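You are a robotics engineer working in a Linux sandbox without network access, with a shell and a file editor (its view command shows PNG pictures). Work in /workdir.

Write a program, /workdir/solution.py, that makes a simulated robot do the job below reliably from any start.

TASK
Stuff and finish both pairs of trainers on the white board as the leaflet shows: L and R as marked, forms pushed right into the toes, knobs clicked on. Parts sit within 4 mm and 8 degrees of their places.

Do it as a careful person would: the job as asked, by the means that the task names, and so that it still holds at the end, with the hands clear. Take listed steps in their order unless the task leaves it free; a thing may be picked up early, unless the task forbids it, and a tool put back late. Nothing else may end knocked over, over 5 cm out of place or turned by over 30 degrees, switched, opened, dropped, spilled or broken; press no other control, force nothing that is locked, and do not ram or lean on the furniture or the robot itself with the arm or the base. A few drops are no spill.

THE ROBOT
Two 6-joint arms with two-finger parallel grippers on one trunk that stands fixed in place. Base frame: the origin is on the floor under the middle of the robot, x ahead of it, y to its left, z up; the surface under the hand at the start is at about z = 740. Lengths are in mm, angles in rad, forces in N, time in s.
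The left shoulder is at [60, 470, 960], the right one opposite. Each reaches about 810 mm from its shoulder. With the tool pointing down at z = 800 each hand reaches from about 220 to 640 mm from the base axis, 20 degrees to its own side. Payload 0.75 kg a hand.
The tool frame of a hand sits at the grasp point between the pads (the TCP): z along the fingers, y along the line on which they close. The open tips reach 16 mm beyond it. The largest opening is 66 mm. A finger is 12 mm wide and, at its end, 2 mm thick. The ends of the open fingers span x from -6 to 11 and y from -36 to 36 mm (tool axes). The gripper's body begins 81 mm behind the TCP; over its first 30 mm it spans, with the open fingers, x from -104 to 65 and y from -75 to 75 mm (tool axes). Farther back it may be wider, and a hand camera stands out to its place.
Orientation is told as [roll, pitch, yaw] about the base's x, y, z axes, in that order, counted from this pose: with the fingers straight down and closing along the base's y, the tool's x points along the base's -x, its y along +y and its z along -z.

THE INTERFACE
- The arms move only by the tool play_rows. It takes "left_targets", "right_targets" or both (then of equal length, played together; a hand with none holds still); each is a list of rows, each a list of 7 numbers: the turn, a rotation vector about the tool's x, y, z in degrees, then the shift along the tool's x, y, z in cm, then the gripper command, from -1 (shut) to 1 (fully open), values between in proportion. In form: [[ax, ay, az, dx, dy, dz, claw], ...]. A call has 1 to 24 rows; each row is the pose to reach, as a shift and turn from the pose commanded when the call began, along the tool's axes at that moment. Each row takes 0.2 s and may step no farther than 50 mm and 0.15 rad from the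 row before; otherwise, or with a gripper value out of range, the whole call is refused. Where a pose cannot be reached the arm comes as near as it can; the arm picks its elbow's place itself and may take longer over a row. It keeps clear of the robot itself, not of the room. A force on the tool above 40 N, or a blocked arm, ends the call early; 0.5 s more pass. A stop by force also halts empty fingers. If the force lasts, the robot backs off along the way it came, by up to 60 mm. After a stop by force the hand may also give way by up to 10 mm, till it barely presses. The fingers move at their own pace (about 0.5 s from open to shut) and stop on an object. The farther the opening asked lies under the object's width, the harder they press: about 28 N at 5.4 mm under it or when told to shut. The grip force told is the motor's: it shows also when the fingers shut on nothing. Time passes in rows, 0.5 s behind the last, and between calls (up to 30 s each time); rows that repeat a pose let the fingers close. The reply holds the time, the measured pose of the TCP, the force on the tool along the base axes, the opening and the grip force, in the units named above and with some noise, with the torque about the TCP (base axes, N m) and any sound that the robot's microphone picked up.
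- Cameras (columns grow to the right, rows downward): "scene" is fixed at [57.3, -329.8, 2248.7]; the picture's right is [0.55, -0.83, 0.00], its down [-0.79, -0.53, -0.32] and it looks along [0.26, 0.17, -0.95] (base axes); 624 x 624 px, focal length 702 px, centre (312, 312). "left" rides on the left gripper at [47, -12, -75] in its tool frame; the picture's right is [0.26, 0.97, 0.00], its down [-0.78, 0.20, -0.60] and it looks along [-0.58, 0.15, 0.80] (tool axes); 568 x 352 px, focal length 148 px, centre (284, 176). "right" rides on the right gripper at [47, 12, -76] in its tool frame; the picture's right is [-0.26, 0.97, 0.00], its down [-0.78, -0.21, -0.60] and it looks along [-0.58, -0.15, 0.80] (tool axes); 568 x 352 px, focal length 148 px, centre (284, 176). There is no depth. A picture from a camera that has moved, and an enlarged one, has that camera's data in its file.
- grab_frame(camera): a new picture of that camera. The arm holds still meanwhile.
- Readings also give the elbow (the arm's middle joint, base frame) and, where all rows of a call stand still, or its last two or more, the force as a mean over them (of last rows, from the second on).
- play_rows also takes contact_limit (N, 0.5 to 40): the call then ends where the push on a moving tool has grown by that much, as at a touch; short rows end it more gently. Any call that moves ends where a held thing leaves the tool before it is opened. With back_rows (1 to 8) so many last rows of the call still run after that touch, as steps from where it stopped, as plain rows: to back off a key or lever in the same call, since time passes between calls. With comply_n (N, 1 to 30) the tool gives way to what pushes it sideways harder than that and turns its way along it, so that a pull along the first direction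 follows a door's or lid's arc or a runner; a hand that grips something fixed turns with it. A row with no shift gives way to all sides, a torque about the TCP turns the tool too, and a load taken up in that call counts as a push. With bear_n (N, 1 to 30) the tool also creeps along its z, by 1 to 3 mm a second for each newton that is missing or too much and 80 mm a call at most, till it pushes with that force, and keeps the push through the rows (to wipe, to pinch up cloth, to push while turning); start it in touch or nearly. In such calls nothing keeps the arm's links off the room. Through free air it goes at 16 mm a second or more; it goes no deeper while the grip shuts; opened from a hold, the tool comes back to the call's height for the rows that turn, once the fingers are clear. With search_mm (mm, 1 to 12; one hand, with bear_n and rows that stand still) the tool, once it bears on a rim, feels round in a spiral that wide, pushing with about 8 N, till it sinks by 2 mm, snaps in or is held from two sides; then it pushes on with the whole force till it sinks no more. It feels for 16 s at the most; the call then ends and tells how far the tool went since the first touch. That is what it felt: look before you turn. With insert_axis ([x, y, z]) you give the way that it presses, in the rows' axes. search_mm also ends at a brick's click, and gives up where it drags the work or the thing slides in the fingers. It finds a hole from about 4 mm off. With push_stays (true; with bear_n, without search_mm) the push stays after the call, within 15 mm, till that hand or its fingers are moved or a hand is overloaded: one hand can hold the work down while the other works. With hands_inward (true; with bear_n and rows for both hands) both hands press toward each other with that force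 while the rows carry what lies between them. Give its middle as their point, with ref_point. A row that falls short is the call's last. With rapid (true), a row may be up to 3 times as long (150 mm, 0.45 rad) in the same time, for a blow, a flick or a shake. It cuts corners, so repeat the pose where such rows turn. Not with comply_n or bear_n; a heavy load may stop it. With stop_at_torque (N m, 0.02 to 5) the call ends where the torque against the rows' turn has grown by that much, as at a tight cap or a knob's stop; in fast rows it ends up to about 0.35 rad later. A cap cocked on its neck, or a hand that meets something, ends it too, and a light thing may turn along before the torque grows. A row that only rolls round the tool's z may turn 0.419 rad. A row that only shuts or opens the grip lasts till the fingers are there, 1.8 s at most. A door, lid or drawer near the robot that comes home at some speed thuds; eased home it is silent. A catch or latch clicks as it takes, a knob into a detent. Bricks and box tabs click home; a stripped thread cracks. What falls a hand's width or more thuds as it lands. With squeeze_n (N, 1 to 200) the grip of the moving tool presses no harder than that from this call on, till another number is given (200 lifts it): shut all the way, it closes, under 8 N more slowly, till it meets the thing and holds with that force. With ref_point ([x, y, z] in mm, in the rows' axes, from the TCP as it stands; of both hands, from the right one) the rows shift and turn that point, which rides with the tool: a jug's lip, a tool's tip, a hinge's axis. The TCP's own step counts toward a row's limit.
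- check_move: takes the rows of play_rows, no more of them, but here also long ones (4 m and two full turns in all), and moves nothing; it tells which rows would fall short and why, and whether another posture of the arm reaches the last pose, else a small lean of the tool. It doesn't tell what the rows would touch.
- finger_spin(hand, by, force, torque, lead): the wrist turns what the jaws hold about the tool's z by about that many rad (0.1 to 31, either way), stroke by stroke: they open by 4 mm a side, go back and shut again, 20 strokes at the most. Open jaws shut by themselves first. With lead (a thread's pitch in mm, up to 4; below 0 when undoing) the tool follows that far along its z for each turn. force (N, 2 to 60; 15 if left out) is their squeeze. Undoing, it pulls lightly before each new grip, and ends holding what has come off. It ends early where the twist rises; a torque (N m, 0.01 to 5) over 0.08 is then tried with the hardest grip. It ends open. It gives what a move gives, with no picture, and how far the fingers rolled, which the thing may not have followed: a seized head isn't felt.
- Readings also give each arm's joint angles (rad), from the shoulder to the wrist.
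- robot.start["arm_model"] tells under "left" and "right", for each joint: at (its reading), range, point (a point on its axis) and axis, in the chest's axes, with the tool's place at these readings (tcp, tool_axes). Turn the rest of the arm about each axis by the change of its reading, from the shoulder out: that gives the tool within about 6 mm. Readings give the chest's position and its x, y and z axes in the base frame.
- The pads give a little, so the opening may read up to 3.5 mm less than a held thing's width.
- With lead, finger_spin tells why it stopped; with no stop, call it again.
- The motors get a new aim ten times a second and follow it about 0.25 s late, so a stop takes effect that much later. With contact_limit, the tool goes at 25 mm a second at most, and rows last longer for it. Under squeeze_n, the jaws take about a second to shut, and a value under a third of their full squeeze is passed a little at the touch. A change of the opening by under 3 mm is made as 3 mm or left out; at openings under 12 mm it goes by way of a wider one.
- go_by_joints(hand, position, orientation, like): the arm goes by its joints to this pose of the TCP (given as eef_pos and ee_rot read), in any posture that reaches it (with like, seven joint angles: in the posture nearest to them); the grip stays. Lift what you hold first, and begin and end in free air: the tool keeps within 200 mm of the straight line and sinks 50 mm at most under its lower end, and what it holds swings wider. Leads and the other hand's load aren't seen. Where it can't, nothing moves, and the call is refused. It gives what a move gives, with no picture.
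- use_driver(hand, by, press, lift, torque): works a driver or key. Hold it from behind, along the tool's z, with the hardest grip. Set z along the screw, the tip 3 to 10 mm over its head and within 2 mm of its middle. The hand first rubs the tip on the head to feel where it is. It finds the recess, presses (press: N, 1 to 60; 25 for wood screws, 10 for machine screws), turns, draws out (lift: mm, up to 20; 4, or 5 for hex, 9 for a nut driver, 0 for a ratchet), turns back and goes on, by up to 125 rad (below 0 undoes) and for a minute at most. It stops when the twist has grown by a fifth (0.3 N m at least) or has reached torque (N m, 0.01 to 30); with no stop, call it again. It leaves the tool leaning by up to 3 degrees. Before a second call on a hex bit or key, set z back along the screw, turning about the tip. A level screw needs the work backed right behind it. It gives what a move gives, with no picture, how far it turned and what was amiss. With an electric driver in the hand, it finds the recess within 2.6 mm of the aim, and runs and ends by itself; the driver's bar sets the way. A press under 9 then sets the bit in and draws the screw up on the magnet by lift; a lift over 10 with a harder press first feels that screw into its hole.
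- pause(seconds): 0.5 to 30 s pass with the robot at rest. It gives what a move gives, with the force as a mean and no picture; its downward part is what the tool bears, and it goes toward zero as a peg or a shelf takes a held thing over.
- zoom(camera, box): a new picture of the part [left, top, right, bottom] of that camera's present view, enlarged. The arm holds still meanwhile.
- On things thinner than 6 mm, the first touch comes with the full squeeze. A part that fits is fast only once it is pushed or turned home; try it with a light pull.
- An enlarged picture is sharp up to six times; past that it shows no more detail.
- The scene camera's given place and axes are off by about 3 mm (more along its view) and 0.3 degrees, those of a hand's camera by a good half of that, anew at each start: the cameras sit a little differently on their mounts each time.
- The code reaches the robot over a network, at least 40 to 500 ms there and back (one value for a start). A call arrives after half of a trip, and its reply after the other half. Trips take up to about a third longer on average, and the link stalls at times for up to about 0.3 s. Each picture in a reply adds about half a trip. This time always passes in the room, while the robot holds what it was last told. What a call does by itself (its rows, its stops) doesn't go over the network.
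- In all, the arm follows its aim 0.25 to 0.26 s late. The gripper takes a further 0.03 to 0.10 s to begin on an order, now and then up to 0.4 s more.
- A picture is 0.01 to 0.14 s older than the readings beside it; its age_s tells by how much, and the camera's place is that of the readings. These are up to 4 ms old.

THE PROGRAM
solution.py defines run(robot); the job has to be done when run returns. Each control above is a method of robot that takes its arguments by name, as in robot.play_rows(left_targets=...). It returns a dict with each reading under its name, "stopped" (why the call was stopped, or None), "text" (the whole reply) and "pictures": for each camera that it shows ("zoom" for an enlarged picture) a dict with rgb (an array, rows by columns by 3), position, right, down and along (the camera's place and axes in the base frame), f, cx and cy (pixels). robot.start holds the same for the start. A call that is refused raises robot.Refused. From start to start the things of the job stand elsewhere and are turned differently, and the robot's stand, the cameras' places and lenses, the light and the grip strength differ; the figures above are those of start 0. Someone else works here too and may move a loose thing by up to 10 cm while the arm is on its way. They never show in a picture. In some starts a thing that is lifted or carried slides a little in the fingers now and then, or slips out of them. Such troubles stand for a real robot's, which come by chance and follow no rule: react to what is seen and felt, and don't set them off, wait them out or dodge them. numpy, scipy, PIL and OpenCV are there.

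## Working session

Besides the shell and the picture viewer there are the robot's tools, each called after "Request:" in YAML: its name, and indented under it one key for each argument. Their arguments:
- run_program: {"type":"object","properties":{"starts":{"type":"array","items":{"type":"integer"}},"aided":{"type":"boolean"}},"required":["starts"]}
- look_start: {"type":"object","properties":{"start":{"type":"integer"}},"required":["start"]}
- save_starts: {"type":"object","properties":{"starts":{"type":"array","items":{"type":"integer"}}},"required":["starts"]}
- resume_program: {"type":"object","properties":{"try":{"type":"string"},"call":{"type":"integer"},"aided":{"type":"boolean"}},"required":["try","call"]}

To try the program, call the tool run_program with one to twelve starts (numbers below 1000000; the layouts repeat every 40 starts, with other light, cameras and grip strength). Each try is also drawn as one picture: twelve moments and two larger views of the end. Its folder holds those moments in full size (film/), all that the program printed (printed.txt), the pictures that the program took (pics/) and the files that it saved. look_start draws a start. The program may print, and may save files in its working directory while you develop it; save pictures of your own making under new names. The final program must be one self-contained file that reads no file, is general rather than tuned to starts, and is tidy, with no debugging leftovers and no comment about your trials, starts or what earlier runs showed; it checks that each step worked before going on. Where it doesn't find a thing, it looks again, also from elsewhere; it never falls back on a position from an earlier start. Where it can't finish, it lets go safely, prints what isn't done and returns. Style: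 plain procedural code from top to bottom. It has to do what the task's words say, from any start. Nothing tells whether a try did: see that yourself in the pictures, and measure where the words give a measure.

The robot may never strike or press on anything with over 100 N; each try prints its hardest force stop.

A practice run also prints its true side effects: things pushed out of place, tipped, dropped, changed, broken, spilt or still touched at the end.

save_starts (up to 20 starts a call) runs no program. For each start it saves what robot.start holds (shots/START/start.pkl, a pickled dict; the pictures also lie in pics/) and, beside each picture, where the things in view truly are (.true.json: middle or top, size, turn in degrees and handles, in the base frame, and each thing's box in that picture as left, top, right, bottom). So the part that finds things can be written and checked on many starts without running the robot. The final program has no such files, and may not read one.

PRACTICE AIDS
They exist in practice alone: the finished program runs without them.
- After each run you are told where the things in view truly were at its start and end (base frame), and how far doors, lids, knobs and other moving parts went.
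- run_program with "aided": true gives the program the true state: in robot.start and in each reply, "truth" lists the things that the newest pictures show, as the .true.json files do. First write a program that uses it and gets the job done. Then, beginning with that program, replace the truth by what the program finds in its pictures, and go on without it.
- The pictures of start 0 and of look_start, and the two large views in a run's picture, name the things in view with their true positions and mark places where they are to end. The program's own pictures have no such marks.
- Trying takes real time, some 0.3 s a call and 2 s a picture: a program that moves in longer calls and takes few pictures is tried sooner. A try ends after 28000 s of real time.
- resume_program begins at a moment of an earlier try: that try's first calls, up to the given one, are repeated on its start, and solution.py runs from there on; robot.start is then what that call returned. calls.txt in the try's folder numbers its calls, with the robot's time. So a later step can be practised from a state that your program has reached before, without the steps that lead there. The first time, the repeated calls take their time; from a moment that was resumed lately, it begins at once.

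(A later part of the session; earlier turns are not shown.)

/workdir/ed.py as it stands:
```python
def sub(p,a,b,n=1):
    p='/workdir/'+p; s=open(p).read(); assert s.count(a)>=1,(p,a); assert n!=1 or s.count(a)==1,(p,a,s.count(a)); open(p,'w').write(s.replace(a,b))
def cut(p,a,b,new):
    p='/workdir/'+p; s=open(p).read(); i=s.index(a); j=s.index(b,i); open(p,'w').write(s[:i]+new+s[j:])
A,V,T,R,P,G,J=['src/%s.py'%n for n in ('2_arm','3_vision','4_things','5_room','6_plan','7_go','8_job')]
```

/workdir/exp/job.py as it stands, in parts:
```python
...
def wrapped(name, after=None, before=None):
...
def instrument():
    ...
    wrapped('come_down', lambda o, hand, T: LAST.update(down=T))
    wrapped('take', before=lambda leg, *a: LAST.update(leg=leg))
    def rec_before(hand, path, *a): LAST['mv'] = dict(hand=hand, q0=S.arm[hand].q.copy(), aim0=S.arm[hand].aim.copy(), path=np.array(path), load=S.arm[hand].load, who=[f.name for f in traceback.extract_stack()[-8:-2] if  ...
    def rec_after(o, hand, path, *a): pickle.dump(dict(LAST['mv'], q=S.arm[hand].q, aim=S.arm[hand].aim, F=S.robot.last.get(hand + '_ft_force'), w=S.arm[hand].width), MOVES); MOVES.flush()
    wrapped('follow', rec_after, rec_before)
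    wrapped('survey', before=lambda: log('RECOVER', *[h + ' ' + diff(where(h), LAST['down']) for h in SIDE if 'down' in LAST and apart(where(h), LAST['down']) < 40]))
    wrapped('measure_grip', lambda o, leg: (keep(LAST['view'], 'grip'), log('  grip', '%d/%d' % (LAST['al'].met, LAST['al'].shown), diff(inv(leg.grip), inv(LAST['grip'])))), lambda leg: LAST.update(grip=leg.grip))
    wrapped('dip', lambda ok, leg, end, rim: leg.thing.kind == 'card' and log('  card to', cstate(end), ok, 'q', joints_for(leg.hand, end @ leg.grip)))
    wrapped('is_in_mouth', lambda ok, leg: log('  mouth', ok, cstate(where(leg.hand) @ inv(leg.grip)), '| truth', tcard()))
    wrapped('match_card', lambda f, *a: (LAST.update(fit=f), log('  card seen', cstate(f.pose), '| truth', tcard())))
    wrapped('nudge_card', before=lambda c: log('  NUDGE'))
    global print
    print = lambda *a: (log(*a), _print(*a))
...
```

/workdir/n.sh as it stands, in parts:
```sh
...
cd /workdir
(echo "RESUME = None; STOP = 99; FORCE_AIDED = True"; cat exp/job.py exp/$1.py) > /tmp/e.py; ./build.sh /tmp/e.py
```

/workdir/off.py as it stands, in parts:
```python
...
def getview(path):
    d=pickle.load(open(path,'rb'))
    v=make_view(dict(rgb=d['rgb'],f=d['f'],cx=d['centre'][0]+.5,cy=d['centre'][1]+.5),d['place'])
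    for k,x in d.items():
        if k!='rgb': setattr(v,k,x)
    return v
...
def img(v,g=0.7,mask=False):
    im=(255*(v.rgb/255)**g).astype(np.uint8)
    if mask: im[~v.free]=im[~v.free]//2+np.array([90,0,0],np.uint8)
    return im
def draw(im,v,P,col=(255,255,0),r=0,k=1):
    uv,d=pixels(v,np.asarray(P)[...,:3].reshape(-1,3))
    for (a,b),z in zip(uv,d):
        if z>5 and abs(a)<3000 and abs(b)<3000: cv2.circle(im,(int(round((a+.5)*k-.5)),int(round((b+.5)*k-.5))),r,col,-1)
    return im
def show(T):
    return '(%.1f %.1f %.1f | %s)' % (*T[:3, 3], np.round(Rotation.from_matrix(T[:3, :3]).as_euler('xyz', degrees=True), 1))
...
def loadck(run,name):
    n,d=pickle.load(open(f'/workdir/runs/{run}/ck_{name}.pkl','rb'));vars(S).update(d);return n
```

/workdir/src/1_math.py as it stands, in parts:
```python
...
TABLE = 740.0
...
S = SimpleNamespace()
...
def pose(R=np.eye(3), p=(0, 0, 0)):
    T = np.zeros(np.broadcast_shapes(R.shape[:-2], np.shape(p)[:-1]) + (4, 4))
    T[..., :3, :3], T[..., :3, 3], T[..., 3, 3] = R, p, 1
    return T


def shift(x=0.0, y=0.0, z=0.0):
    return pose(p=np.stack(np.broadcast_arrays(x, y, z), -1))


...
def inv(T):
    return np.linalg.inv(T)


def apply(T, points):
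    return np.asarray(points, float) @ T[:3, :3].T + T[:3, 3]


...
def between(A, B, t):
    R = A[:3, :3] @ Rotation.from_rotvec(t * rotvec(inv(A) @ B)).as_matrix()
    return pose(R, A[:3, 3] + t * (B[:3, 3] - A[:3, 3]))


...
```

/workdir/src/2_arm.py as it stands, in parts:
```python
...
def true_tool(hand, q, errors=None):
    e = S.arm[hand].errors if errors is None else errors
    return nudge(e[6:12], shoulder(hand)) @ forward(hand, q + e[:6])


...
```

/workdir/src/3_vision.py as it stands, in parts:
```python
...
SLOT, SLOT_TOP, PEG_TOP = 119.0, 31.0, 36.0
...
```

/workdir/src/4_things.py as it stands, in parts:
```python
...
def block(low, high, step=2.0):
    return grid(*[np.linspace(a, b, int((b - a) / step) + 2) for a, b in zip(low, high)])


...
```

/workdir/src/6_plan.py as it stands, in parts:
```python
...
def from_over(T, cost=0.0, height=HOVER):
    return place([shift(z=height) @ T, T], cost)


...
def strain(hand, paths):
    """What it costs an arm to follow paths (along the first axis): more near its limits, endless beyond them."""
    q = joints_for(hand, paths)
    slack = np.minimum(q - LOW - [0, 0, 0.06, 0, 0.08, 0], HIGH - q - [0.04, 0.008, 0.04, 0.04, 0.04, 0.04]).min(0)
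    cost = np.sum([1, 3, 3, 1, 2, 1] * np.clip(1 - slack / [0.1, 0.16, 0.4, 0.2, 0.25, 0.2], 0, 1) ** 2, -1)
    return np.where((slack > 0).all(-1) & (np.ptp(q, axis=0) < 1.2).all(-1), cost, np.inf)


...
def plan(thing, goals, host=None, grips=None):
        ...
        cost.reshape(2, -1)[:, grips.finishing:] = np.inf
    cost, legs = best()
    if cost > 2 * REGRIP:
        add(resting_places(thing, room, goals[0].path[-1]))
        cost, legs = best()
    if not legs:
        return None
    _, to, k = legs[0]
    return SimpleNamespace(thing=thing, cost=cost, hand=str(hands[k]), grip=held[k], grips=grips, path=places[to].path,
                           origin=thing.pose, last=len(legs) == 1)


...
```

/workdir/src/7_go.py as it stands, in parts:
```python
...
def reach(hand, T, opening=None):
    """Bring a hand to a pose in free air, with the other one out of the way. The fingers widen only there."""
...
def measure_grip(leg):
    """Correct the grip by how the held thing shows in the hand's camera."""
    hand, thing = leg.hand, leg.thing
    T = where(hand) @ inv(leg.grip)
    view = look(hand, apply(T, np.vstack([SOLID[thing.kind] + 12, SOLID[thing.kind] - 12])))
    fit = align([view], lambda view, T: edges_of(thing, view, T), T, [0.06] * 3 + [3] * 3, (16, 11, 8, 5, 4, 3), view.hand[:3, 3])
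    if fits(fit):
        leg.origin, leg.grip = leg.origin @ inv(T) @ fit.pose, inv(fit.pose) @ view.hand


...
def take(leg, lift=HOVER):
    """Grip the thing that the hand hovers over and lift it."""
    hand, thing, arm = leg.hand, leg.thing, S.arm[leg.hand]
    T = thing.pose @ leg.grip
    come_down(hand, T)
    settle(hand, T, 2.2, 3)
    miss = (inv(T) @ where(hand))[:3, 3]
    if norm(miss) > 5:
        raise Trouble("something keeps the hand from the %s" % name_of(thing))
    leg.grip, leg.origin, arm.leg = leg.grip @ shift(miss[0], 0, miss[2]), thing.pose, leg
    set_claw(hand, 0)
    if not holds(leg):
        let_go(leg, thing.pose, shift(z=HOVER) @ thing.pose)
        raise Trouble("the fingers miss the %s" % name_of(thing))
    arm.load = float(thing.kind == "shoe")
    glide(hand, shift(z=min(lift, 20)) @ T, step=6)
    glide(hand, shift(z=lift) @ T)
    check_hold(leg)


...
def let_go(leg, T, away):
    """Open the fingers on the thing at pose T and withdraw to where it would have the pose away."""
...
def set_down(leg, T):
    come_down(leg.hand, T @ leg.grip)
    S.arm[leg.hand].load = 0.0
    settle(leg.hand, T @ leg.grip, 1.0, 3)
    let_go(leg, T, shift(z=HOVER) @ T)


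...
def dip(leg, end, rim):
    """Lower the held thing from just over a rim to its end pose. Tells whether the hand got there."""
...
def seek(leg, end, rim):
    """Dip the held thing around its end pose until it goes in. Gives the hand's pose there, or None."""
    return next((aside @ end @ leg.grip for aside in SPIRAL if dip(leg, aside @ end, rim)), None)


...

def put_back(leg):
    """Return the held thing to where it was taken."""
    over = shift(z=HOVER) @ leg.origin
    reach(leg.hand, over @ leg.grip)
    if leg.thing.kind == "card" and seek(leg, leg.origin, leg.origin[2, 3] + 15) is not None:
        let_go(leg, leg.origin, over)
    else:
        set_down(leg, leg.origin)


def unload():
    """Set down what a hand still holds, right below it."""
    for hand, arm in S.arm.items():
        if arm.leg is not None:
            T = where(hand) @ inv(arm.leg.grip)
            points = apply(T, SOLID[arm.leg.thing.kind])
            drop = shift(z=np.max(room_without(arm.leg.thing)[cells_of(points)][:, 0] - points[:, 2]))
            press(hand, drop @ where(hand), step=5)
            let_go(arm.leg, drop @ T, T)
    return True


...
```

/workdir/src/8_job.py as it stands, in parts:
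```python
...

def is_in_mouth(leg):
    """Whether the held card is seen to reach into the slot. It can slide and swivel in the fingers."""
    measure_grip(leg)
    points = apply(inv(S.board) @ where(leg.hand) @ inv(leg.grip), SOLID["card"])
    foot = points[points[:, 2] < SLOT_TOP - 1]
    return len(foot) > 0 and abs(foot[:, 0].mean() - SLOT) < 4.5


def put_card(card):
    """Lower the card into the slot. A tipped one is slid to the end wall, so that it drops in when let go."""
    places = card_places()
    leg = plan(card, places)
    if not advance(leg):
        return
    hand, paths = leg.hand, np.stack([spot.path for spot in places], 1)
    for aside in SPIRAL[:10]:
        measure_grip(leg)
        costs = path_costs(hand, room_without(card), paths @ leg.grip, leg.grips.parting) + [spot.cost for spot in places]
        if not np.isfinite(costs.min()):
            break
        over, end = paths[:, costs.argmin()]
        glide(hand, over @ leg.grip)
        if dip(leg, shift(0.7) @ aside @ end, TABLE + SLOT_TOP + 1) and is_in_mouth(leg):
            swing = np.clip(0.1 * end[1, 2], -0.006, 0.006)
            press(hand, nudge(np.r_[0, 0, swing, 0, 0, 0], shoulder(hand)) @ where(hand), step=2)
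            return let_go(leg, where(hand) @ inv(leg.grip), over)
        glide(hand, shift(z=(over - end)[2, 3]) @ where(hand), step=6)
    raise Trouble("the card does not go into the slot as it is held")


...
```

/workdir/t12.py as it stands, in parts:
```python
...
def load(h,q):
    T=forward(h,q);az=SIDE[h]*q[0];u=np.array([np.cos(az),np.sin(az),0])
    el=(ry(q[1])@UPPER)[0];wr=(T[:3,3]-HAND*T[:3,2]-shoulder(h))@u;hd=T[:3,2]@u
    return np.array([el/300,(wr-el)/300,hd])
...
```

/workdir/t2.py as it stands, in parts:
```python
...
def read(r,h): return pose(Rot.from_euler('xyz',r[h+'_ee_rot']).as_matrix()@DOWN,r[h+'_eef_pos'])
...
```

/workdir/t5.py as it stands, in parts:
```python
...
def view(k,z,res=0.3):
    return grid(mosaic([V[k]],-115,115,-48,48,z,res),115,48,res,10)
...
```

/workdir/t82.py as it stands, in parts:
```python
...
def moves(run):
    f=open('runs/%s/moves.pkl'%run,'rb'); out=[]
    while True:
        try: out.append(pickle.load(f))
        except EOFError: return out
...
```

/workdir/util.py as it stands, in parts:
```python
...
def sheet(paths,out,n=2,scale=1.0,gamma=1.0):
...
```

```bash
cd /workdir; grep -v "lookout\|fingers" runs/078_start204/log.txt | sed -n '/STEP 38/,$p' | cut -c1-260 | head -70; ls runs/078_start204 | tail -30 | tr '\n' ' '
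```

```text
[861] STEP 38 ease_stand ('card',) cpu 50
[861] CHECKPOINT 39 call 861 clock 1420.1
[861] STEP 39 slot_card () cpu 50
[861]  leg card cost 3.9 right 49 to (119.0 0.3 22.3 @-0.0) 
[865]   card seen [-174.9 -177.6   42.3] tip 0.6 back 0.2 yaw 84.7 | truth [-175.2 -177.6   42. ] tilt 0 yaw -5
[865]   sight card True 38/43 (-174.8 -178.0 4.8 @84.7) moved [0.4 0.3] truth-me [-0.3  0.  -0.3] yaw 0.2 tilt 0/0
[876]   held width 50.1 q [ 0.84  1.02  0.81 -0.7   0.56  1.17] truth-me [-1.6 -1.3 -0.8] yaw 0.8 tilt 4/4
[877]   grip 47/54 dp [-0.8 -0.4 -0.2] dr [-0.7 -0.4 -0.9]
[880]   card to [119.7  -2.3  59.8] tip -4.0 back 0.0 yaw 0.0 False q [ 0.84  1.08  0.77 -0.71  0.56  1.2 ]
[882]   grip 45/53 dp [ 2.3  0.5 -2.7] dr [-0.3  3.2  0.2]
[885]   card to [118.6  -1.3  59.8] tip -4.0 back 0.0 yaw 0.0 False q [ 0.85  1.07  0.82 -0.86  0.54  1.35]
[887]   grip 45/53 dp [-0.1  0.1  0.1] dr [ 0.1 -0.1  0.2]
[894]   card to [119.9  -4.4  59.8] tip -4.0 back 0.0 yaw 0.0 False q [ 0.85  1.06  0.84 -0.86  0.53  1.34]
[896]   grip 50/53 dp [ 1.7  0.5 -2.2] dr [-0.8  2.3  0. ]
[899]   card to [121.3  -0.2  59.8] tip -4.0 back 0.0 yaw 0.0 False q [ 0.86  1.09  0.8  -0.94  0.55  1.41]
[901]   grip 45/53 dp [ 2.3  0.7 -3. ] dr [-0.6  3.4  0.3]
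[905]   card to [116.7   1.8  59.8] tip 4.0 back -0.0 yaw 0.0 False q [ 0.9   1.17  0.65 -0.98  0.71  1.32]
[907]   grip 48/54 dp [ 1.   0.3 -1.5] dr [-0.1  1.8  0.3]
[911]   card to [122.5   0.5  59.8] tip 4.0 back -0.0 yaw 0.0 False q [ 0.9   1.18  0.65 -1.03  0.7   1.35]
[913]   grip 46/53 dp [ 1.5  1.4 -2.8] dr [-1.4  2.7  0.6]
[913] Trouble: the card does not go into the slot as it is held
[913] RECOVER
[920]   card to [-175.6 -184.    44.1] tip 13.3 back -1.5 yaw 89.2 True q [ 0.53  0.39  2.25  1.42  0.75 -2.3 ]
[920]   seek aside [0. 0.] lag -0.9
[921]   in width 49.5 q [ 0.52  0.39  2.25  1.43  0.74 -2.31] truth-me [-1.  -1.1 -1.1] yaw -0.1 tilt 13/13
[921]   let go dp [ 0.3 -0.5 -0.9] dr [ 0.  -0.2 -0.1] 49.5
[931]   card seen [-166.  -160.1   42.5] tip 1.0 back -0.2 yaw 1.0 | truth [-171.2 -152.6   14. ] tilt 109 yaw -5
[932] survey True (-481.4 -15.4 -740.0 @-0.1)  off [-5.5   1.41  0.  ]
[932]  leg card cost 3.8 left 48 to (119.0 0.0 19.0 @-0.0) 
[936]   card seen [-172.4 -160.5   42.5] tip 0.2 back -0.9 yaw 9.1 | truth [-171.2 -152.6   14. ] tilt 109 yaw -5
[936]   card seen [-175.9 -161.3   42.5] tip 2.5 back -0.0 yaw 14.1 | truth [-171.2 -152.6   14. ] tilt 109 yaw -5
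[936]   sight card False 4/40 (-166.1 -160.7 5.0 @1.0) moved [0. 0.] truth-me [ -5.2   7.4 -28.5] yaw 83.9 tilt 109/1
[936] Trouble: the card is not where it was
[936] RECOVER
[945]   card seen [-166.1 -161.8   42.5] tip 2.6 back -0.4 yaw 0.3 | truth [-171.2 -152.6   14. ] tilt 109 yaw -5
[946] survey True (-481.4 -15.4 -740.0 @-0.1)  off [-5.5   1.41  0.  ]
[946]  leg card cost 3.6 left 48 to (119.0 0.0 19.0 @-0.0) 
[949]   card seen [-176.5 -160.    42.3] tip 4.3 back 4.5 yaw 6.7 | truth [-171.2 -152.6   14. ] tilt 109 yaw -5
[949]   card seen [-178.7 -160.3   42.5] tip 2.7 back 1.1 yaw 19.3 | truth [-171.2 -152.6   14. ] tilt 109 yaw -5
[949]   sight card False 5/41 (-166.3 -163.5 5.1 @0.3) moved [0. 0.] truth-me [ -5.1   9.2 -28.5] yaw 84.6 tilt 109/2
[949] Trouble: the card is not where it was
[949] RECOVER
[958]   card seen [-166.2 -162.4   42.5] tip 4.5 back -0.6 yaw -0.3 | truth [-171.2 -152.6   14. ] tilt 109 yaw -5
[959] survey True (-481.4 -15.4 -740.0 @-0.1)  off [-5.5   1.41  0.  ]
[959]  leg card cost 3.6 left 48 to (119.0 0.0 19.0 @-0.0) 
[962]   card seen [-170.1 -160.1   42.4] tip 0.3 back -4.9 yaw 7.4 | truth [-171.2 -152.6   14. ] tilt 109 yaw -5
[962]   card seen [-176.  -161.1   42.4] tip 3.2 back -4.9 yaw 18.6 | truth [-171.2 -152.6   14. ] tilt 109 yaw -5
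[962]   sight card False 4/40 (-166.6 -165.4 5.1 @-0.3) moved [0. 0.] truth-me [ -5.    9.8 -28.5] yaw 85.2 tilt 109/4
[962] Trouble: the card is not where it was
[962] RECOVER
[971]   card seen [-165.9 -160.3   42.5] tip 1.3 back -0.1 yaw 0.9 | truth [-171.2 -152.6   14. ] tilt 109 yaw -5
[972] survey True (-481.4 -15.4 -740.0 @-0.1)  off [-5.5   1.41  0.  ]
[972]  leg card cost 3.8 left 48 to (119.0 0.0 19.0 @-0.0) 
[975]   card seen [-172.3 -160.8   42.4] tip 0.6 back -3.9 yaw 7.9 | truth [-171.2 -152.6   14. ] tilt 109 yaw -5
[975]   card seen [-174.4 -160.9   42.4] tip 0.9 back 3.6 yaw 14.1 | truth [-171.2 -152.6   14. ] tilt 109 yaw -5
[975]   sight card False 4/41 (-166.0 -161.1 5.0 @0.9) moved [0. 0.] truth-me [ -5.2   7.7 -28.5] yaw 84.0 tilt 109/1
[975] Trouble: the card is not where it was
[975] FAILED at 39 the card in its slot
[978] END black R shoe shoe (4.3 50.0 8.0 @-1.1) tilt 0 form [44.  -1.5 35. ] yaw -2 tilt 0
[978] END black L shoe shoe (3.5 149.0 8.0 @-0.1) tilt 0 form [44.   0.3 35. ] yaw 1 tilt 0
[978] END orange R shoe shoe (2.9 -150.0 8.0 @-0.1) tilt 0 form [44.  -0.3 35. ] yaw 1 tilt 0
[978] END orange L shoe shoe (3.1 -52.0 8.0 @0.9) tilt 0 form [45.   0.5 35. ] yaw 0 tilt 0
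[978] END black size ring (-109.6 99.3 16.0 @121.9) 0
[978] END orange size ring (-110.0 -99.7 16.0 @138.9) 0
[978] END yellow lot card (-171.2 -152.6 0.0 @84.9) 109
[978] END lacing knob (45.3 47.9 76.0 @-3.1) 0
[978] END lacing knob (44.5 149.9 76.0 @155.9) 0
[978] END lacing knob (44.1 -51.1 76.0 @-123.1) 0
[978] END lacing knob (43.9 -150.1 76.0 @-78.1) 0
v0807_after.pkl v0809_sight_shoe.pkl v0824_sight_shoe.pkl v0828_sight_ring.pkl v0835_held.pkl v0838_in.pkl v0841_sight_ring.pkl v0846_sight_ring.pkl v0853_held.pkl v0858_in.pkl v0861_sight_ring.pkl v0865_sight_card.pkl v0876_held.pkl v0877_grip.pkl v0882_grip.pkl v0887_grip.pkl v0896_grip.pkl v0901_grip.pkl v0907_grip.pkl v0913_grip.pkl v0921_in.pkl v0931_table.pkl v0936_sight_card.pkl v0945_table.pkl v0949_sight_card.pkl v0958_table.pkl v0962_sight_card.pkl v0971_table.pkl v0975_sight_card.pkl v0978_end.pkl 
```

```bash
cd /workdir; cat > t113.py <<'E'
from off import *
loadck('078_start204','39')
ims=[]
for p in sorted(glob.glob('runs/078_start204/v*_grip.pkl'))[:6]:
    v=getview(p); im=img(v,.7)
    draw(im,v,apply(S.board,block((115.5,-27,31),(122.5,27,31),1.)[::1][ (abs(block((115.5,-27,31),(122.5,27,31),1.)[:,0]-119)>3.4)]),(255,0,0))
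    t=[x for x in v.truth if x['name'].endswith('card')][0]
    print(p[-14:],apply(inv(S.board),np.array(t['centre'])+S.off),t['tilt'],t['yaw'],show(inv(S.board)@v.hand))
    ims.append(im)
util.sheet(ims,'/workdir/w/a.png',3,0.9)
f=open('runs/078_start204/moves.pkl','rb')
while True:
    try: m=pickle.load(f)
    except EOFError: break
    if 876<=m['call']<=901: print(m['call'],m['who'][-3:],show(inv(S.board)@true_tool('right',m['q'])),m['F'],m['w'])
E
python3 t113.py; cat src/2_arm.py
```

```text
v0877_grip.pkl [116.16  -3.21  83.  ] 4 -89.0 (114.0 -6.6 121.3 | [161.8  47.9 175.5])
v0882_grip.pkl [118.16  -5.22  91.  ] 4 -89.0 (117.7 -8.4 129.6 | [162.   47.8 174.5])
v0887_grip.pkl [118.18   1.78  89.  ] 5 -90.0 (115.1 -2.9 127.2 | [159.4  50.5 171.4])
v0896_grip.pkl [119.16  -5.22  92.  ] 4 -89.0 (117.9 -9.2 130.0 | [161.9  51.2 174.2])
v0901_grip.pkl [121.17   0.78  90.  ] 6 -90.0 (119.5 -3.5 127.8 | [159.2  53.  170. ])
v0907_grip.pkl [116.18   2.79  94.  ] 3 -90.0 (113.4 3.3 131.8 | [ 173.1   57.1 -179. ])
877 ['slot_card', 'put_card', 'glide'] (114.8 -6.6 122.5 | [161.7  46.9 174.3]) [-15.8, -20.0, 3.3] 50.1
878 ['put_card', 'dip', 'glide'] (116.3 -6.0 112.9 | [162.8  47.6 175.8]) [-15.9, -19.4, 3.5] 50.1
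879 ['dip', 'press', 'glide'] (118.7 -7.8 105.0 | [162.4  48.1 175.4]) [-10.0, -11.7, 12.3] 50.1
880 ['slot_card', 'put_card', 'glide'] (117.7 -8.4 129.6 | [162.   47.8 174.5]) [2.7, 1.0, -7.2] 50.1
882 ['slot_card', 'put_card', 'glide'] (113.1 -8.2 115.7 | [161.7  49.8 173.3]) [4.8, 5.3, 3.4] 50.1
883 ['put_card', 'dip', 'glide'] (113.9 -5.5 112.0 | [161.8  50.5 174.1]) [-12.7, -15.4, 5.2] 50.1
884 ['dip', 'press', 'glide'] (115.7 -3.0 101.7 | [160.4  51.  173. ]) [-14.0, -18.1, 8.1] 50.1
885 ['slot_card', 'put_card', 'glide'] (115.1 -2.9 127.2 | [159.4  50.5 171.4]) [5.1, 5.0, -7.9] 50.1
887 ['slot_card', 'put_card', 'glide'] (114.0 -8.6 118.8 | [161.9  49.8 173.9]) [16.2, 21.7, -7.5] 50.1
888 ['put_card', 'dip', 'glide'] (116.9 -8.5 113.5 | [161.2  50.5 173.4]) [-3.3, -3.1, 4.5] 50.1
889 ['dip', 'settle', 'glide'] (114.8 -9.7 107.8 | [161.9  50.  173.7]) [1.7, 0.3, 2.4] 50.1
890 ['dip', 'settle', 'glide'] (116.3 -7.7 114.8 | [161.2  50.1 173.2]) [-1.0, -1.2, -6.9] 50.1
891 ['dip', 'settle', 'glide'] (115.6 -9.2 106.5 | [162.7  50.2 174.5]) [-6.6, -8.0, 4.4] 50.1
892 ['dip', 'settle', 'glide'] (116.0 -9.8 107.0 | [161.9  49.7 173.7]) [15.8, 17.8, -6.7] 50.1
893 ['dip', 'press', 'glide'] (118.1 -9.0 104.8 | [162.6  51.4 175.2]) [2.4, 2.6, 10.4] 50.1
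894 ['slot_card', 'put_card', 'glide'] (117.9 -9.2 130.0 | [161.9  51.2 174.2]) [1.4, -0.4, -8.0] 50.1
896 ['slot_card', 'put_card', 'glide'] (115.6 -5.3 126.8 | [160.4  52.7 171.6]) [-2.1, -4.0, 4.8] 50.1
897 ['put_card', 'dip', 'glide'] (117.0 -4.2 110.6 | [160.7  52.1 171.6]) [-15.2, -17.8, 5.0] 50.1
898 ['dip', 'press', 'glide'] (119.6 -3.3 101.5 | [160.3  53.2 171.4]) [0.5, 1.7, 6.2] 49.8
899 ['slot_card', 'put_card', 'glide'] (119.5 -3.5 127.8 | [159.2  53.  170. ]) [2.4, 3.1, -8.4] 49.8
901 ['slot_card', 'put_card', 'glide'] (114.0 3.6 122.8 | [ 175.    56.3 -177.2]) [-15.4, -21.4, 4.1] 49.8


# ---------------------------------------------------------------- true hand poses
# Each arm's errors are 18 numbers: joint offsets, the base's pose and the camera's seat.

ERROR_SIZE = np.r_[np.array([1.0, 0.6, 0.6, 2.5, 2.5, 2.5]) * DEG,
                   np.full(3, 0.25 * DEG), np.full(3, 6.0), np.full(3, 0.15 * DEG), np.full(3, 2.0)]


def true_tool(hand, q, errors=None):
    e = S.arm[hand].errors if errors is None else errors
    return nudge(e[6:12], shoulder(hand)) @ forward(hand, q + e[:6])


def true_seat(hand, errors=None):
    e = S.arm[hand].errors if errors is None else errors
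    return nudge(e[12:], S.arm[hand].seat[:3, 3]) @ S.arm[hand].seat


def joints_for(hand, T):
    """The joint readings at which the hand truly has pose T."""
    e = S.arm[hand].errors
    return inverse(hand, inv(nudge(e[6:12], shoulder(hand))) @ T) - e[:6]


def take_readings(reply):
    for hand, arm in S.arm.items():
        R = Rotation.from_euler("xyz", reply[hand + "_ee_rot"]).as_matrix() @ DOWN
        arm.read = pose(R, reply[hand + "_eef_pos"])
        rounded, exact = np.delete(reply[hand + "_joint angles"], 2), inverse(hand, arm.read)
        arm.q = exact if abs(exact - rounded).max() < 0.01 else rounded
        arm.width = reply[hand + "_gripper_width"]
    S.snapped |= "snap" in reply["text"] or "click" in reply["text"]


def where(hand):
    return true_tool(hand, S.arm[hand].q)


def fit_errors(hand):
    """Fit the arm's errors to every sighting of the board."""
    arm = S.arm[hand]

    def misfit(x):
        e = x * ERROR_SIZE
        seat = true_seat(hand, e)
        out = [x]
        for q, seen, weight in arm.sightings:
            C = true_tool(hand, q, e) @ seat
            out.append(weight @ np.r_[rotvec(C @ inv(seen)), C[:3, 3] - seen[:3, 3]])
        return np.concatenate(out)

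    arm.errors = least_squares(misfit, arm.errors / ERROR_SIZE, loss="soft_l1", f_scale=2, max_nfev=12).x * ERROR_SIZE


# ---------------------------------------------------------------- moving
# A joint stops short of its command by its friction and the arm's weight, so every row leads it by that much.

LEVER = np.array([650, 650, 450, 150, 200, 20])
SIX = np.arange(6)


def leads(hand, q):
    """How far each joint's command has to be ahead of it, for a falling and for a rising angle."""
    upper, fore = (ry(q[1]) @ UPPER)[0] / 300, np.sin(q[1] + q[2])
    out = (rz(-SIDE[hand] * q[0]) @ forward(hand, q)[:3, 2])[0]
    load = S.arm[hand].load * np.array([upper + fore + 0.7 * out, fore + 0.7 * out])
    return np.array([[-2.6, -9.6 - 28 * upper - 16.3 * fore - 4.8 * out - 2.5 * load[0],
                      -4.3 - 11.2 * fore - 3 * out - 2.5 * load[1], -2.9, -3.9, -1.9],
                     [2.8, 0.5 - 7.5 * upper - 0.5 * load[0], -1.7 + 2.3 * fore + 3 * out - 0.5 * load[1],
                      2.2, 4.7, 3.3]]) / 1000


def lose_commands():
    """After a stop, both arms are commanded to where they stand, which is known only roughly."""
    for arm in S.arm.values():
        arm.aim, arm.command, arm.lost = arm.q, arm.read, True


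def play(hand, commands, **options):
    """Play commanded joint angles as rows."""
    arm = S.arm[hand]
    poses, last = [], arm.command
    for q in commands:
        T = forward(hand, q)
        n = int(max(apart(T, last) / 49, norm(rotvec(inv(last) @ T)) / 0.147)) + 1
        poses += [between(last, T, (i + 1) / n) for i in range(n)]
        last = T
    for i in range(0, len(poses), 24):
        steps = [inv(arm.command) @ T for T in poses[i:i + 24]]
        rows = [np.r_[rotvec(D) / DEG, D[:3, 3] / 10, arm.claw].tolist() for D in steps]
        reply = S.robot.play_rows(**{hand + "_targets": rows}, **options)
        take_readings(reply)
        if reply["stopped"] or "out of reach" in reply["text"]:
            lose_commands()
            raise Trouble("the %s arm was stopped: %s" % (hand, reply["stopped"] or "out of reach"))
        arm.command = poses[i:i + 24][-1]
    arm.aim = commands[-1]


def follow(hand, path, **options):
    """Move through joint angles, leading each joint by its friction."""
    arm = S.arm[hand]
    lead, turned, commands = np.clip(arm.aim - arm.q, *leads(hand, arm.q)), arm.q.copy(), []
    for q in path:
        going = abs(q - turned) * LEVER > 0.35
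        lead = np.where(going, leads(hand, q)[(q > turned).astype(int), SIX], lead)
        turned = np.where(going, q, turned)
        commands.append(turned + lead)
    play(hand, commands + commands[-1:], **options)


def glide(hand, *poses, step=12.0):
    """Move the hand along straight lines through the poses."""
    line = [where(hand)]
    for B in poses:
        A = line[-1]
        n = int(max(apart(A, B) / step, norm(rotvec(inv(A) @ B)) / min(0.11, step / 150))) + 1
        line += [between(A, B, (i + 1) / n) for i in range(n)]
    path = joints_for(hand, np.array(line))
    if not allowed(path[1:], 0.02).all() or abs(np.diff(path, axis=0)).max() > 0.6:
        raise Trouble("a pose is out of the %s arm's reach" % hand)
    follow(hand, np.clip(path[1:], LOW, HIGH))


def press(hand, *poses, step):
    """Glide where the hand is meant to meet something. The caller checks how far it got."""
    try:
        glide(hand, *poses, step=step)
    except Trouble as trouble:
        print("While pressing,", trouble)


def settle(hand, T, within=1.5, tries=4):
    """Work off what is left between the hand and pose T, in free air."""
    trim = np.zeros(3)
    for i in range(tries):
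        miss = T[:3, 3] - where(hand)[:3, 3]
        if norm(miss) < within:
            break
        trim += 0.5 * np.clip(miss, -4, 4) * (i > 0)
        glide(hand, shift(*trim) @ T)


def set_claw(hand, width, **options):
    """Open or shut the fingers to a width, the arm keeping still."""
    arm = S.arm[hand]
    arm.claw = float(np.clip(width / 33 - 1, -1, 1))
    play(hand, [arm.aim] * 3, **options)


def jump(hand, q):
    """Go by the joints in free air, which also makes the commanded pose known again."""
    arm = S.arm[hand]
    aim = q + leads(hand, q)[(q > arm.q).astype(int), SIX]
    T = forward(hand, aim)
    reply = S.robot.go_by_joints(hand=hand, position=T[:3, 3].tolist(), like=np.insert(aim, 2, 0).tolist(),
                                 orientation=Rotation.from_matrix(T[:3, :3] @ DOWN).as_euler("xyz").tolist())
    take_readings(reply)
    arm.aim, arm.command, arm.lost = aim, T, False
    if reply["stopped"]:
        lose_commands()


def start_arms(robot):
    S.robot, S.snapped = robot, False
    S.arm = {hand: SimpleNamespace(errors=np.zeros(18), load=0.0, claw=1.0, sightings=[], leg=None)
             for hand in SIDE}
    take_readings(robot.start)
    for hand, arm in S.arm.items():
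        arm.seat = inv(arm.read) @ camera_pose(robot.start["pictures"][hand])
    lose_commands()
```

View /workdir/w/a.png

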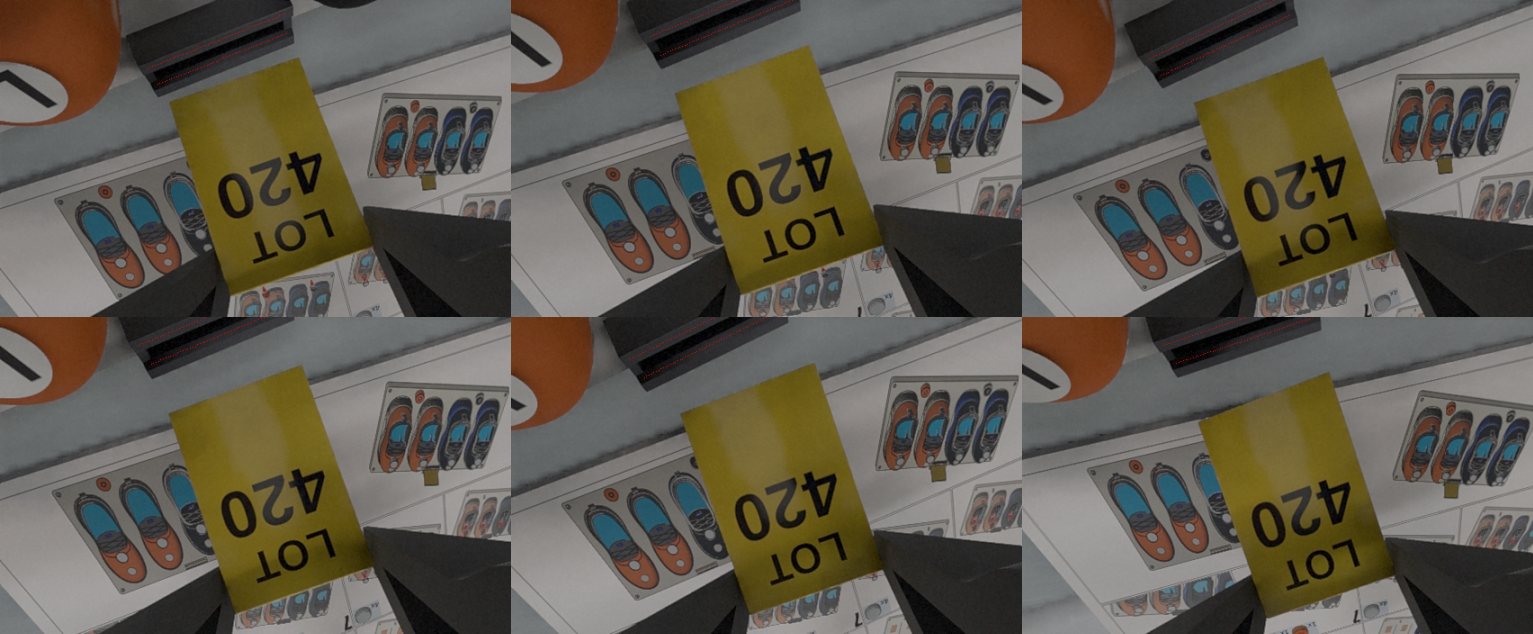

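```bash
cd /workdir; python3 - <<'E'
exec(open('/workdir/ed.py').read())
sub(J,'''def is_in_mouth(leg):
    """Whether the held card is seen to reach into the slot. It can slide and swivel in the fingers."""''','''def depth_in_mouth(leg):
    """How deep the held card is seen to reach into the slot. It can slide and swivel in the fingers."""''')
sub(J,"    return len(foot) > 0 and abs(foot[:, 0].mean() - SLOT) < 4.5\n","    return SLOT_TOP - foot[:, 2].min() if len(foot) and abs(foot[:, 0].mean() - SLOT) < 4.5 else 0.0\n")
sub(J,'''        if dip(leg, shift(0.7) @ aside @ end, TABLE + SLOT_TOP + 1) and is_in_mouth(leg):
''','''        arrived = dip(leg, shift(0.7) @ aside @ end, TABLE + SLOT_TOP + 1)
        if depth_in_mouth(leg) > (1 if arrived else 4.5):
''')
sub(G,'''        leg.origin, leg.grip = leg.origin @ inv(T) @ fit.pose, inv(fit.pose) @ view.hand
''','''        leg.grip = inv(fit.pose) @ view.hand
''')
sub(G,'''    leg.grip, leg.origin, arm.leg = leg.grip @ shift(miss[0], 0, miss[2]), thing.pose, leg
''','''    leg.grip, leg.origin, leg.taken, arm.leg = leg.grip @ shift(miss[0], 0, miss[2]), thing.pose, T, leg
''')
cut(G,'def put_back(leg):','def unload():','''def put_back(leg):
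    """Return the held thing to where it was taken. One that has swivelled is turned back as far as the arm can."""
    swivelled = pose((leg.taken @ inv(leg.grip))[:3, :3], leg.origin[:3, 3])
    for share in (0, 0.5, 1):
        over, T = from_over(between(leg.origin, swivelled, share)).path
        if np.isfinite(strain(leg.hand, np.array([over, T]) @ leg.grip)):
            break
    reach(leg.hand, over @ leg.grip)
    if leg.thing.kind == "card" and seek(leg, T, T[2, 3] + 15) is not None:
        let_go(leg, T, over)
    else:
        set_down(leg, T)


''')
sub(P,'''path=places[to].path,
                           origin=thing.pose, last=len(legs) == 1)''','''path=places[to].path,
                           last=len(legs) == 1)''')
sub('exp/job.py',"wrapped('is_in_mouth'","wrapped('depth_in_mouth'")
E
grep -n "def put_back" -A16 src/7_go.py | tail -5; grep -n "origin" src/*.py | grep -v "its origin"
for s in 213 208 219 212; do echo == $s; grep -v "lookout\|fingers " runs/078_start$s/log.txt | grep -B3 -A1 "Trouble" | cut -c1-200; done; grep -B3 -A3 "miss the" runs/078_start213/log.txt | cut -c1-200
```

```text
275-
276-
277-def unload():
278-    """Set down what a hand still holds, right below it."""
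279-    for hand, arm in S.arm.items():
src/7_go.py:177:    leg.grip, leg.origin, leg.taken, arm.leg = leg.grip @ shift(miss[0], 0, miss[2]), thing.pose, T, leg
src/7_go.py:265:    swivelled = pose((leg.taken @ inv(leg.grip))[:3, :3], leg.origin[:3, 3])
src/7_go.py:267:        over, T = from_over(between(leg.origin, swivelled, share)).path
== 213
[58]   let go dp [ 0.6 -0.6 -0.4] dr [ 0.3  0.3 -0.7] 21.1
[60]  leg black L shoe cost 3.2 left 175 to (3.3 150.0 8.0 @0.0) 
[65]   sight black L shoe True 111/144 (-37.7 -147.9 15.9 @54.0) moved [-2.7  2.1] truth-me [0.4 0.2 0.1] yaw 0.1 tilt 0/0
[70] Trouble: the left arm was stopped: stopped in row 5 (left hand): the held thing left the tool; the commanded pose is now the measured one
[70] RECOVER left dp [ 1.9  0.4 23.8] dr [-0.2 -0.3  0.1]
== 208
[267] STEP 12 put_form (1,) cpu 16
[267]  leg form cost 4.8 left 1 to (-11.9 52.0 81.0 @-0.9) 
[271]   sight form True 57/64 (-161.1 402.5 -0.0 @-46.0) moved [0.7 0.8] truth-me [ 0.6 -0.5  0. ] yaw -0.2 tilt 0/0
[277] Trouble: the form is not held well
[277] RECOVER
--
[295] survey True (-493.0 -11.5 -740.0 @-0.2)  off [ 5.86 -2.29  0.  ]
[295]  leg form cost 4.8 left 1 to (-11.9 52.0 81.0 @-0.9) 
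[297]   sight form True 51/58 (-166.2 399.8 -0.0 @-44.7) moved [-5.1 -2.7] truth-me [ 0.7 -0.8  0. ] yaw -0.5 tilt 0/0
[301] Trouble: the left arm was stopped: out of reach
[301] RECOVER left dp [-1.9 -2.3 15.1] dr [ 0.2 -0.7  1.4]
--
[755] STEP 29 seat_shoe (1,) cpu 47
[755]  leg black R shoe cost 3.1 left 4 to (3.3 50.0 8.0 @-0.0) 
[757]   sight black R shoe True 119/133 (8.2 49.1 8.0 @-0.5) moved [4.2 1.5] truth-me [-0.1 -0.8  0. ] yaw -0.7 tilt 0/0
[762] Trouble: the left arm was stopped: stopped in row 4 (left hand): the held thing left the tool; the commanded pose is now the measured one
[762] RECOVER left dp [ 2.7 -2.2 26.7] dr [-1.1 -0.8 -0.1]
== 219
[58] STEP 1 seat_shoe (0,) cpu 11
[58]  leg black L shoe cost 6.9 right 14 to (3.3 -150.0 8.0 @-0.0) REGRIP
[61]   sight black L shoe False 15/125 (49.6 -309.8 -0.1 @-6.3) moved [0. 0.] truth-me [ -6.1 -73.9   0.1] yaw -3.6 tilt 0/0
[61] Trouble: the black L shoe is not where it was
[61] RECOVER
--
[90]   let go dp [-0.2 -0.7  0.2] dr [-0.4  0.2 -0.4] 18.6
[92]  leg black L shoe cost 3.1 left 74 to (3.3 150.0 8.0 @-0.0) 
[97]   sight black L shoe True 110/142 (2.1 -151.9 8.0 @179.1) moved [-1.2 -1.9] truth-me [ 0.2  1.4 -0. ] yaw 1.0 tilt 0/0
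[105] Trouble: the left arm was stopped: stopped in row 1 (left hand): the held thing left the tool; the commanded pose is now the measured one
[105] RECOVER
--
[908] STEP 33 seat_shoe (3,) cpu 68
[908]  leg orange R shoe cost 3.1 right 14 to (3.3 -150.0 8.0 @-0.0) 
[914]   sight orange R shoe True 113/132 (5.8 -146.6 10.6 @-3.7) moved [2.8 4.4] truth-me [0.6 0.4 0.5] yaw -0.2 tilt 4/3
[919] Trouble: something keeps the hand from the orange R shoe
[919] RECOVER right dp [ 1.8  2.  11.5] dr [ 0.4 -0.5  0.6]
== 212
[172]   sight black R shoe True 107/138 (63.6 501.2 0.0 @150.2) moved [-1.4  1.2] truth-me [ 1.8 -1.9 -0. ] yaw -0.4 tilt 0/0
[180]   held width 18.9 q [ 0.52  0.91  0.8   0.17  0.92 -0.33] truth-me [ 2.3 -5.8 -3.6] yaw 8.1 tilt 4/0
[185]   let go dp [4.3 1.6 6.2] dr [-0.9 -0.9  1.4] 18.7
[186] Trouble: the left arm was stopped: out of reach
[186] RECOVER left dp [5.1 2.4 6. ] dr [-1.2 -1.   1.5]
--
[248] STEP 5 seat_shoe (3,) cpu 17
[248]  leg orange R shoe cost 6.4 right 83 to (65.0 -450.0 0.0 @-120.0) REGRIP
[253]   sight orange R shoe False 17/112 (85.2 -466.4 0.1 @175.6) moved [0. 0.] truth-me [ 34.1 -63.6  -0.1] yaw 1.2 tilt 0/0
[253] Trouble: the orange R shoe is not where it was
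[253] RECOVER
[303]  leg form cost 4.6 left 1 to (-12.2 52.0 81.0 @-1.4) 
[307]   sight form True 34/64 (-172.5 278.8 -0.0 @5.7) moved [-0.4  0.2] truth-me [0.3 0.4 0. ] yaw -0.5 tilt 0/0
[314]   let go dp [ 4.  -0.8  3. ] dr [ 0.2 -1.2 -0.3] 42.1
[316] Trouble: the fingers miss the form
[316] RECOVER
[327] survey True (-536.3 -123.1 -740.0 @0.2)  off [0.39 7.15 0.  ]
[327]  leg form cost 5.6 left 1 to (-12.2 52.0 81.0 @-1.4) 
[330]   sight form True 45/64 (-169.5 277.6 -0.0 @5.4) moved [ 3.  -1.3] truth-me [0.2 0.7 0. ] yaw -0.2 tilt 0/0
[333]   let go dp [ 1.9 -2.2  0.8] dr [ 0.4 -0.5 -1.1] 48.6
[335] Trouble: the fingers miss the form
[335] RECOVER
[346] survey True (-536.3 -123.1 -740.0 @0.2)  off [0.39 7.15 0.  ]
[346]  leg form cost 4.3 left 1 to (-12.2 52.0 81.0 @-1.4) 
[349]   sight form True 35/64 (-179.1 278.2 -0.0 @-1.4) moved [-9.7  0.7] truth-me [-0.1 -0.   0. ] yaw -0.4 tilt 0/0
[355]   let go dp [ 2.3 -0.5  1.3] dr [ 0.2 -1.  -0.5] 44.3
[357] Trouble: the fingers miss the form
[357] RECOVER
[368] survey True (-536.3 -123.1 -740.0 @0.2)  off [0.39 7.15 0.  ]
[368]  leg form cost 6.2 left 6 to (-185.0 300.0 0.0 @60.0) REGRIP
```

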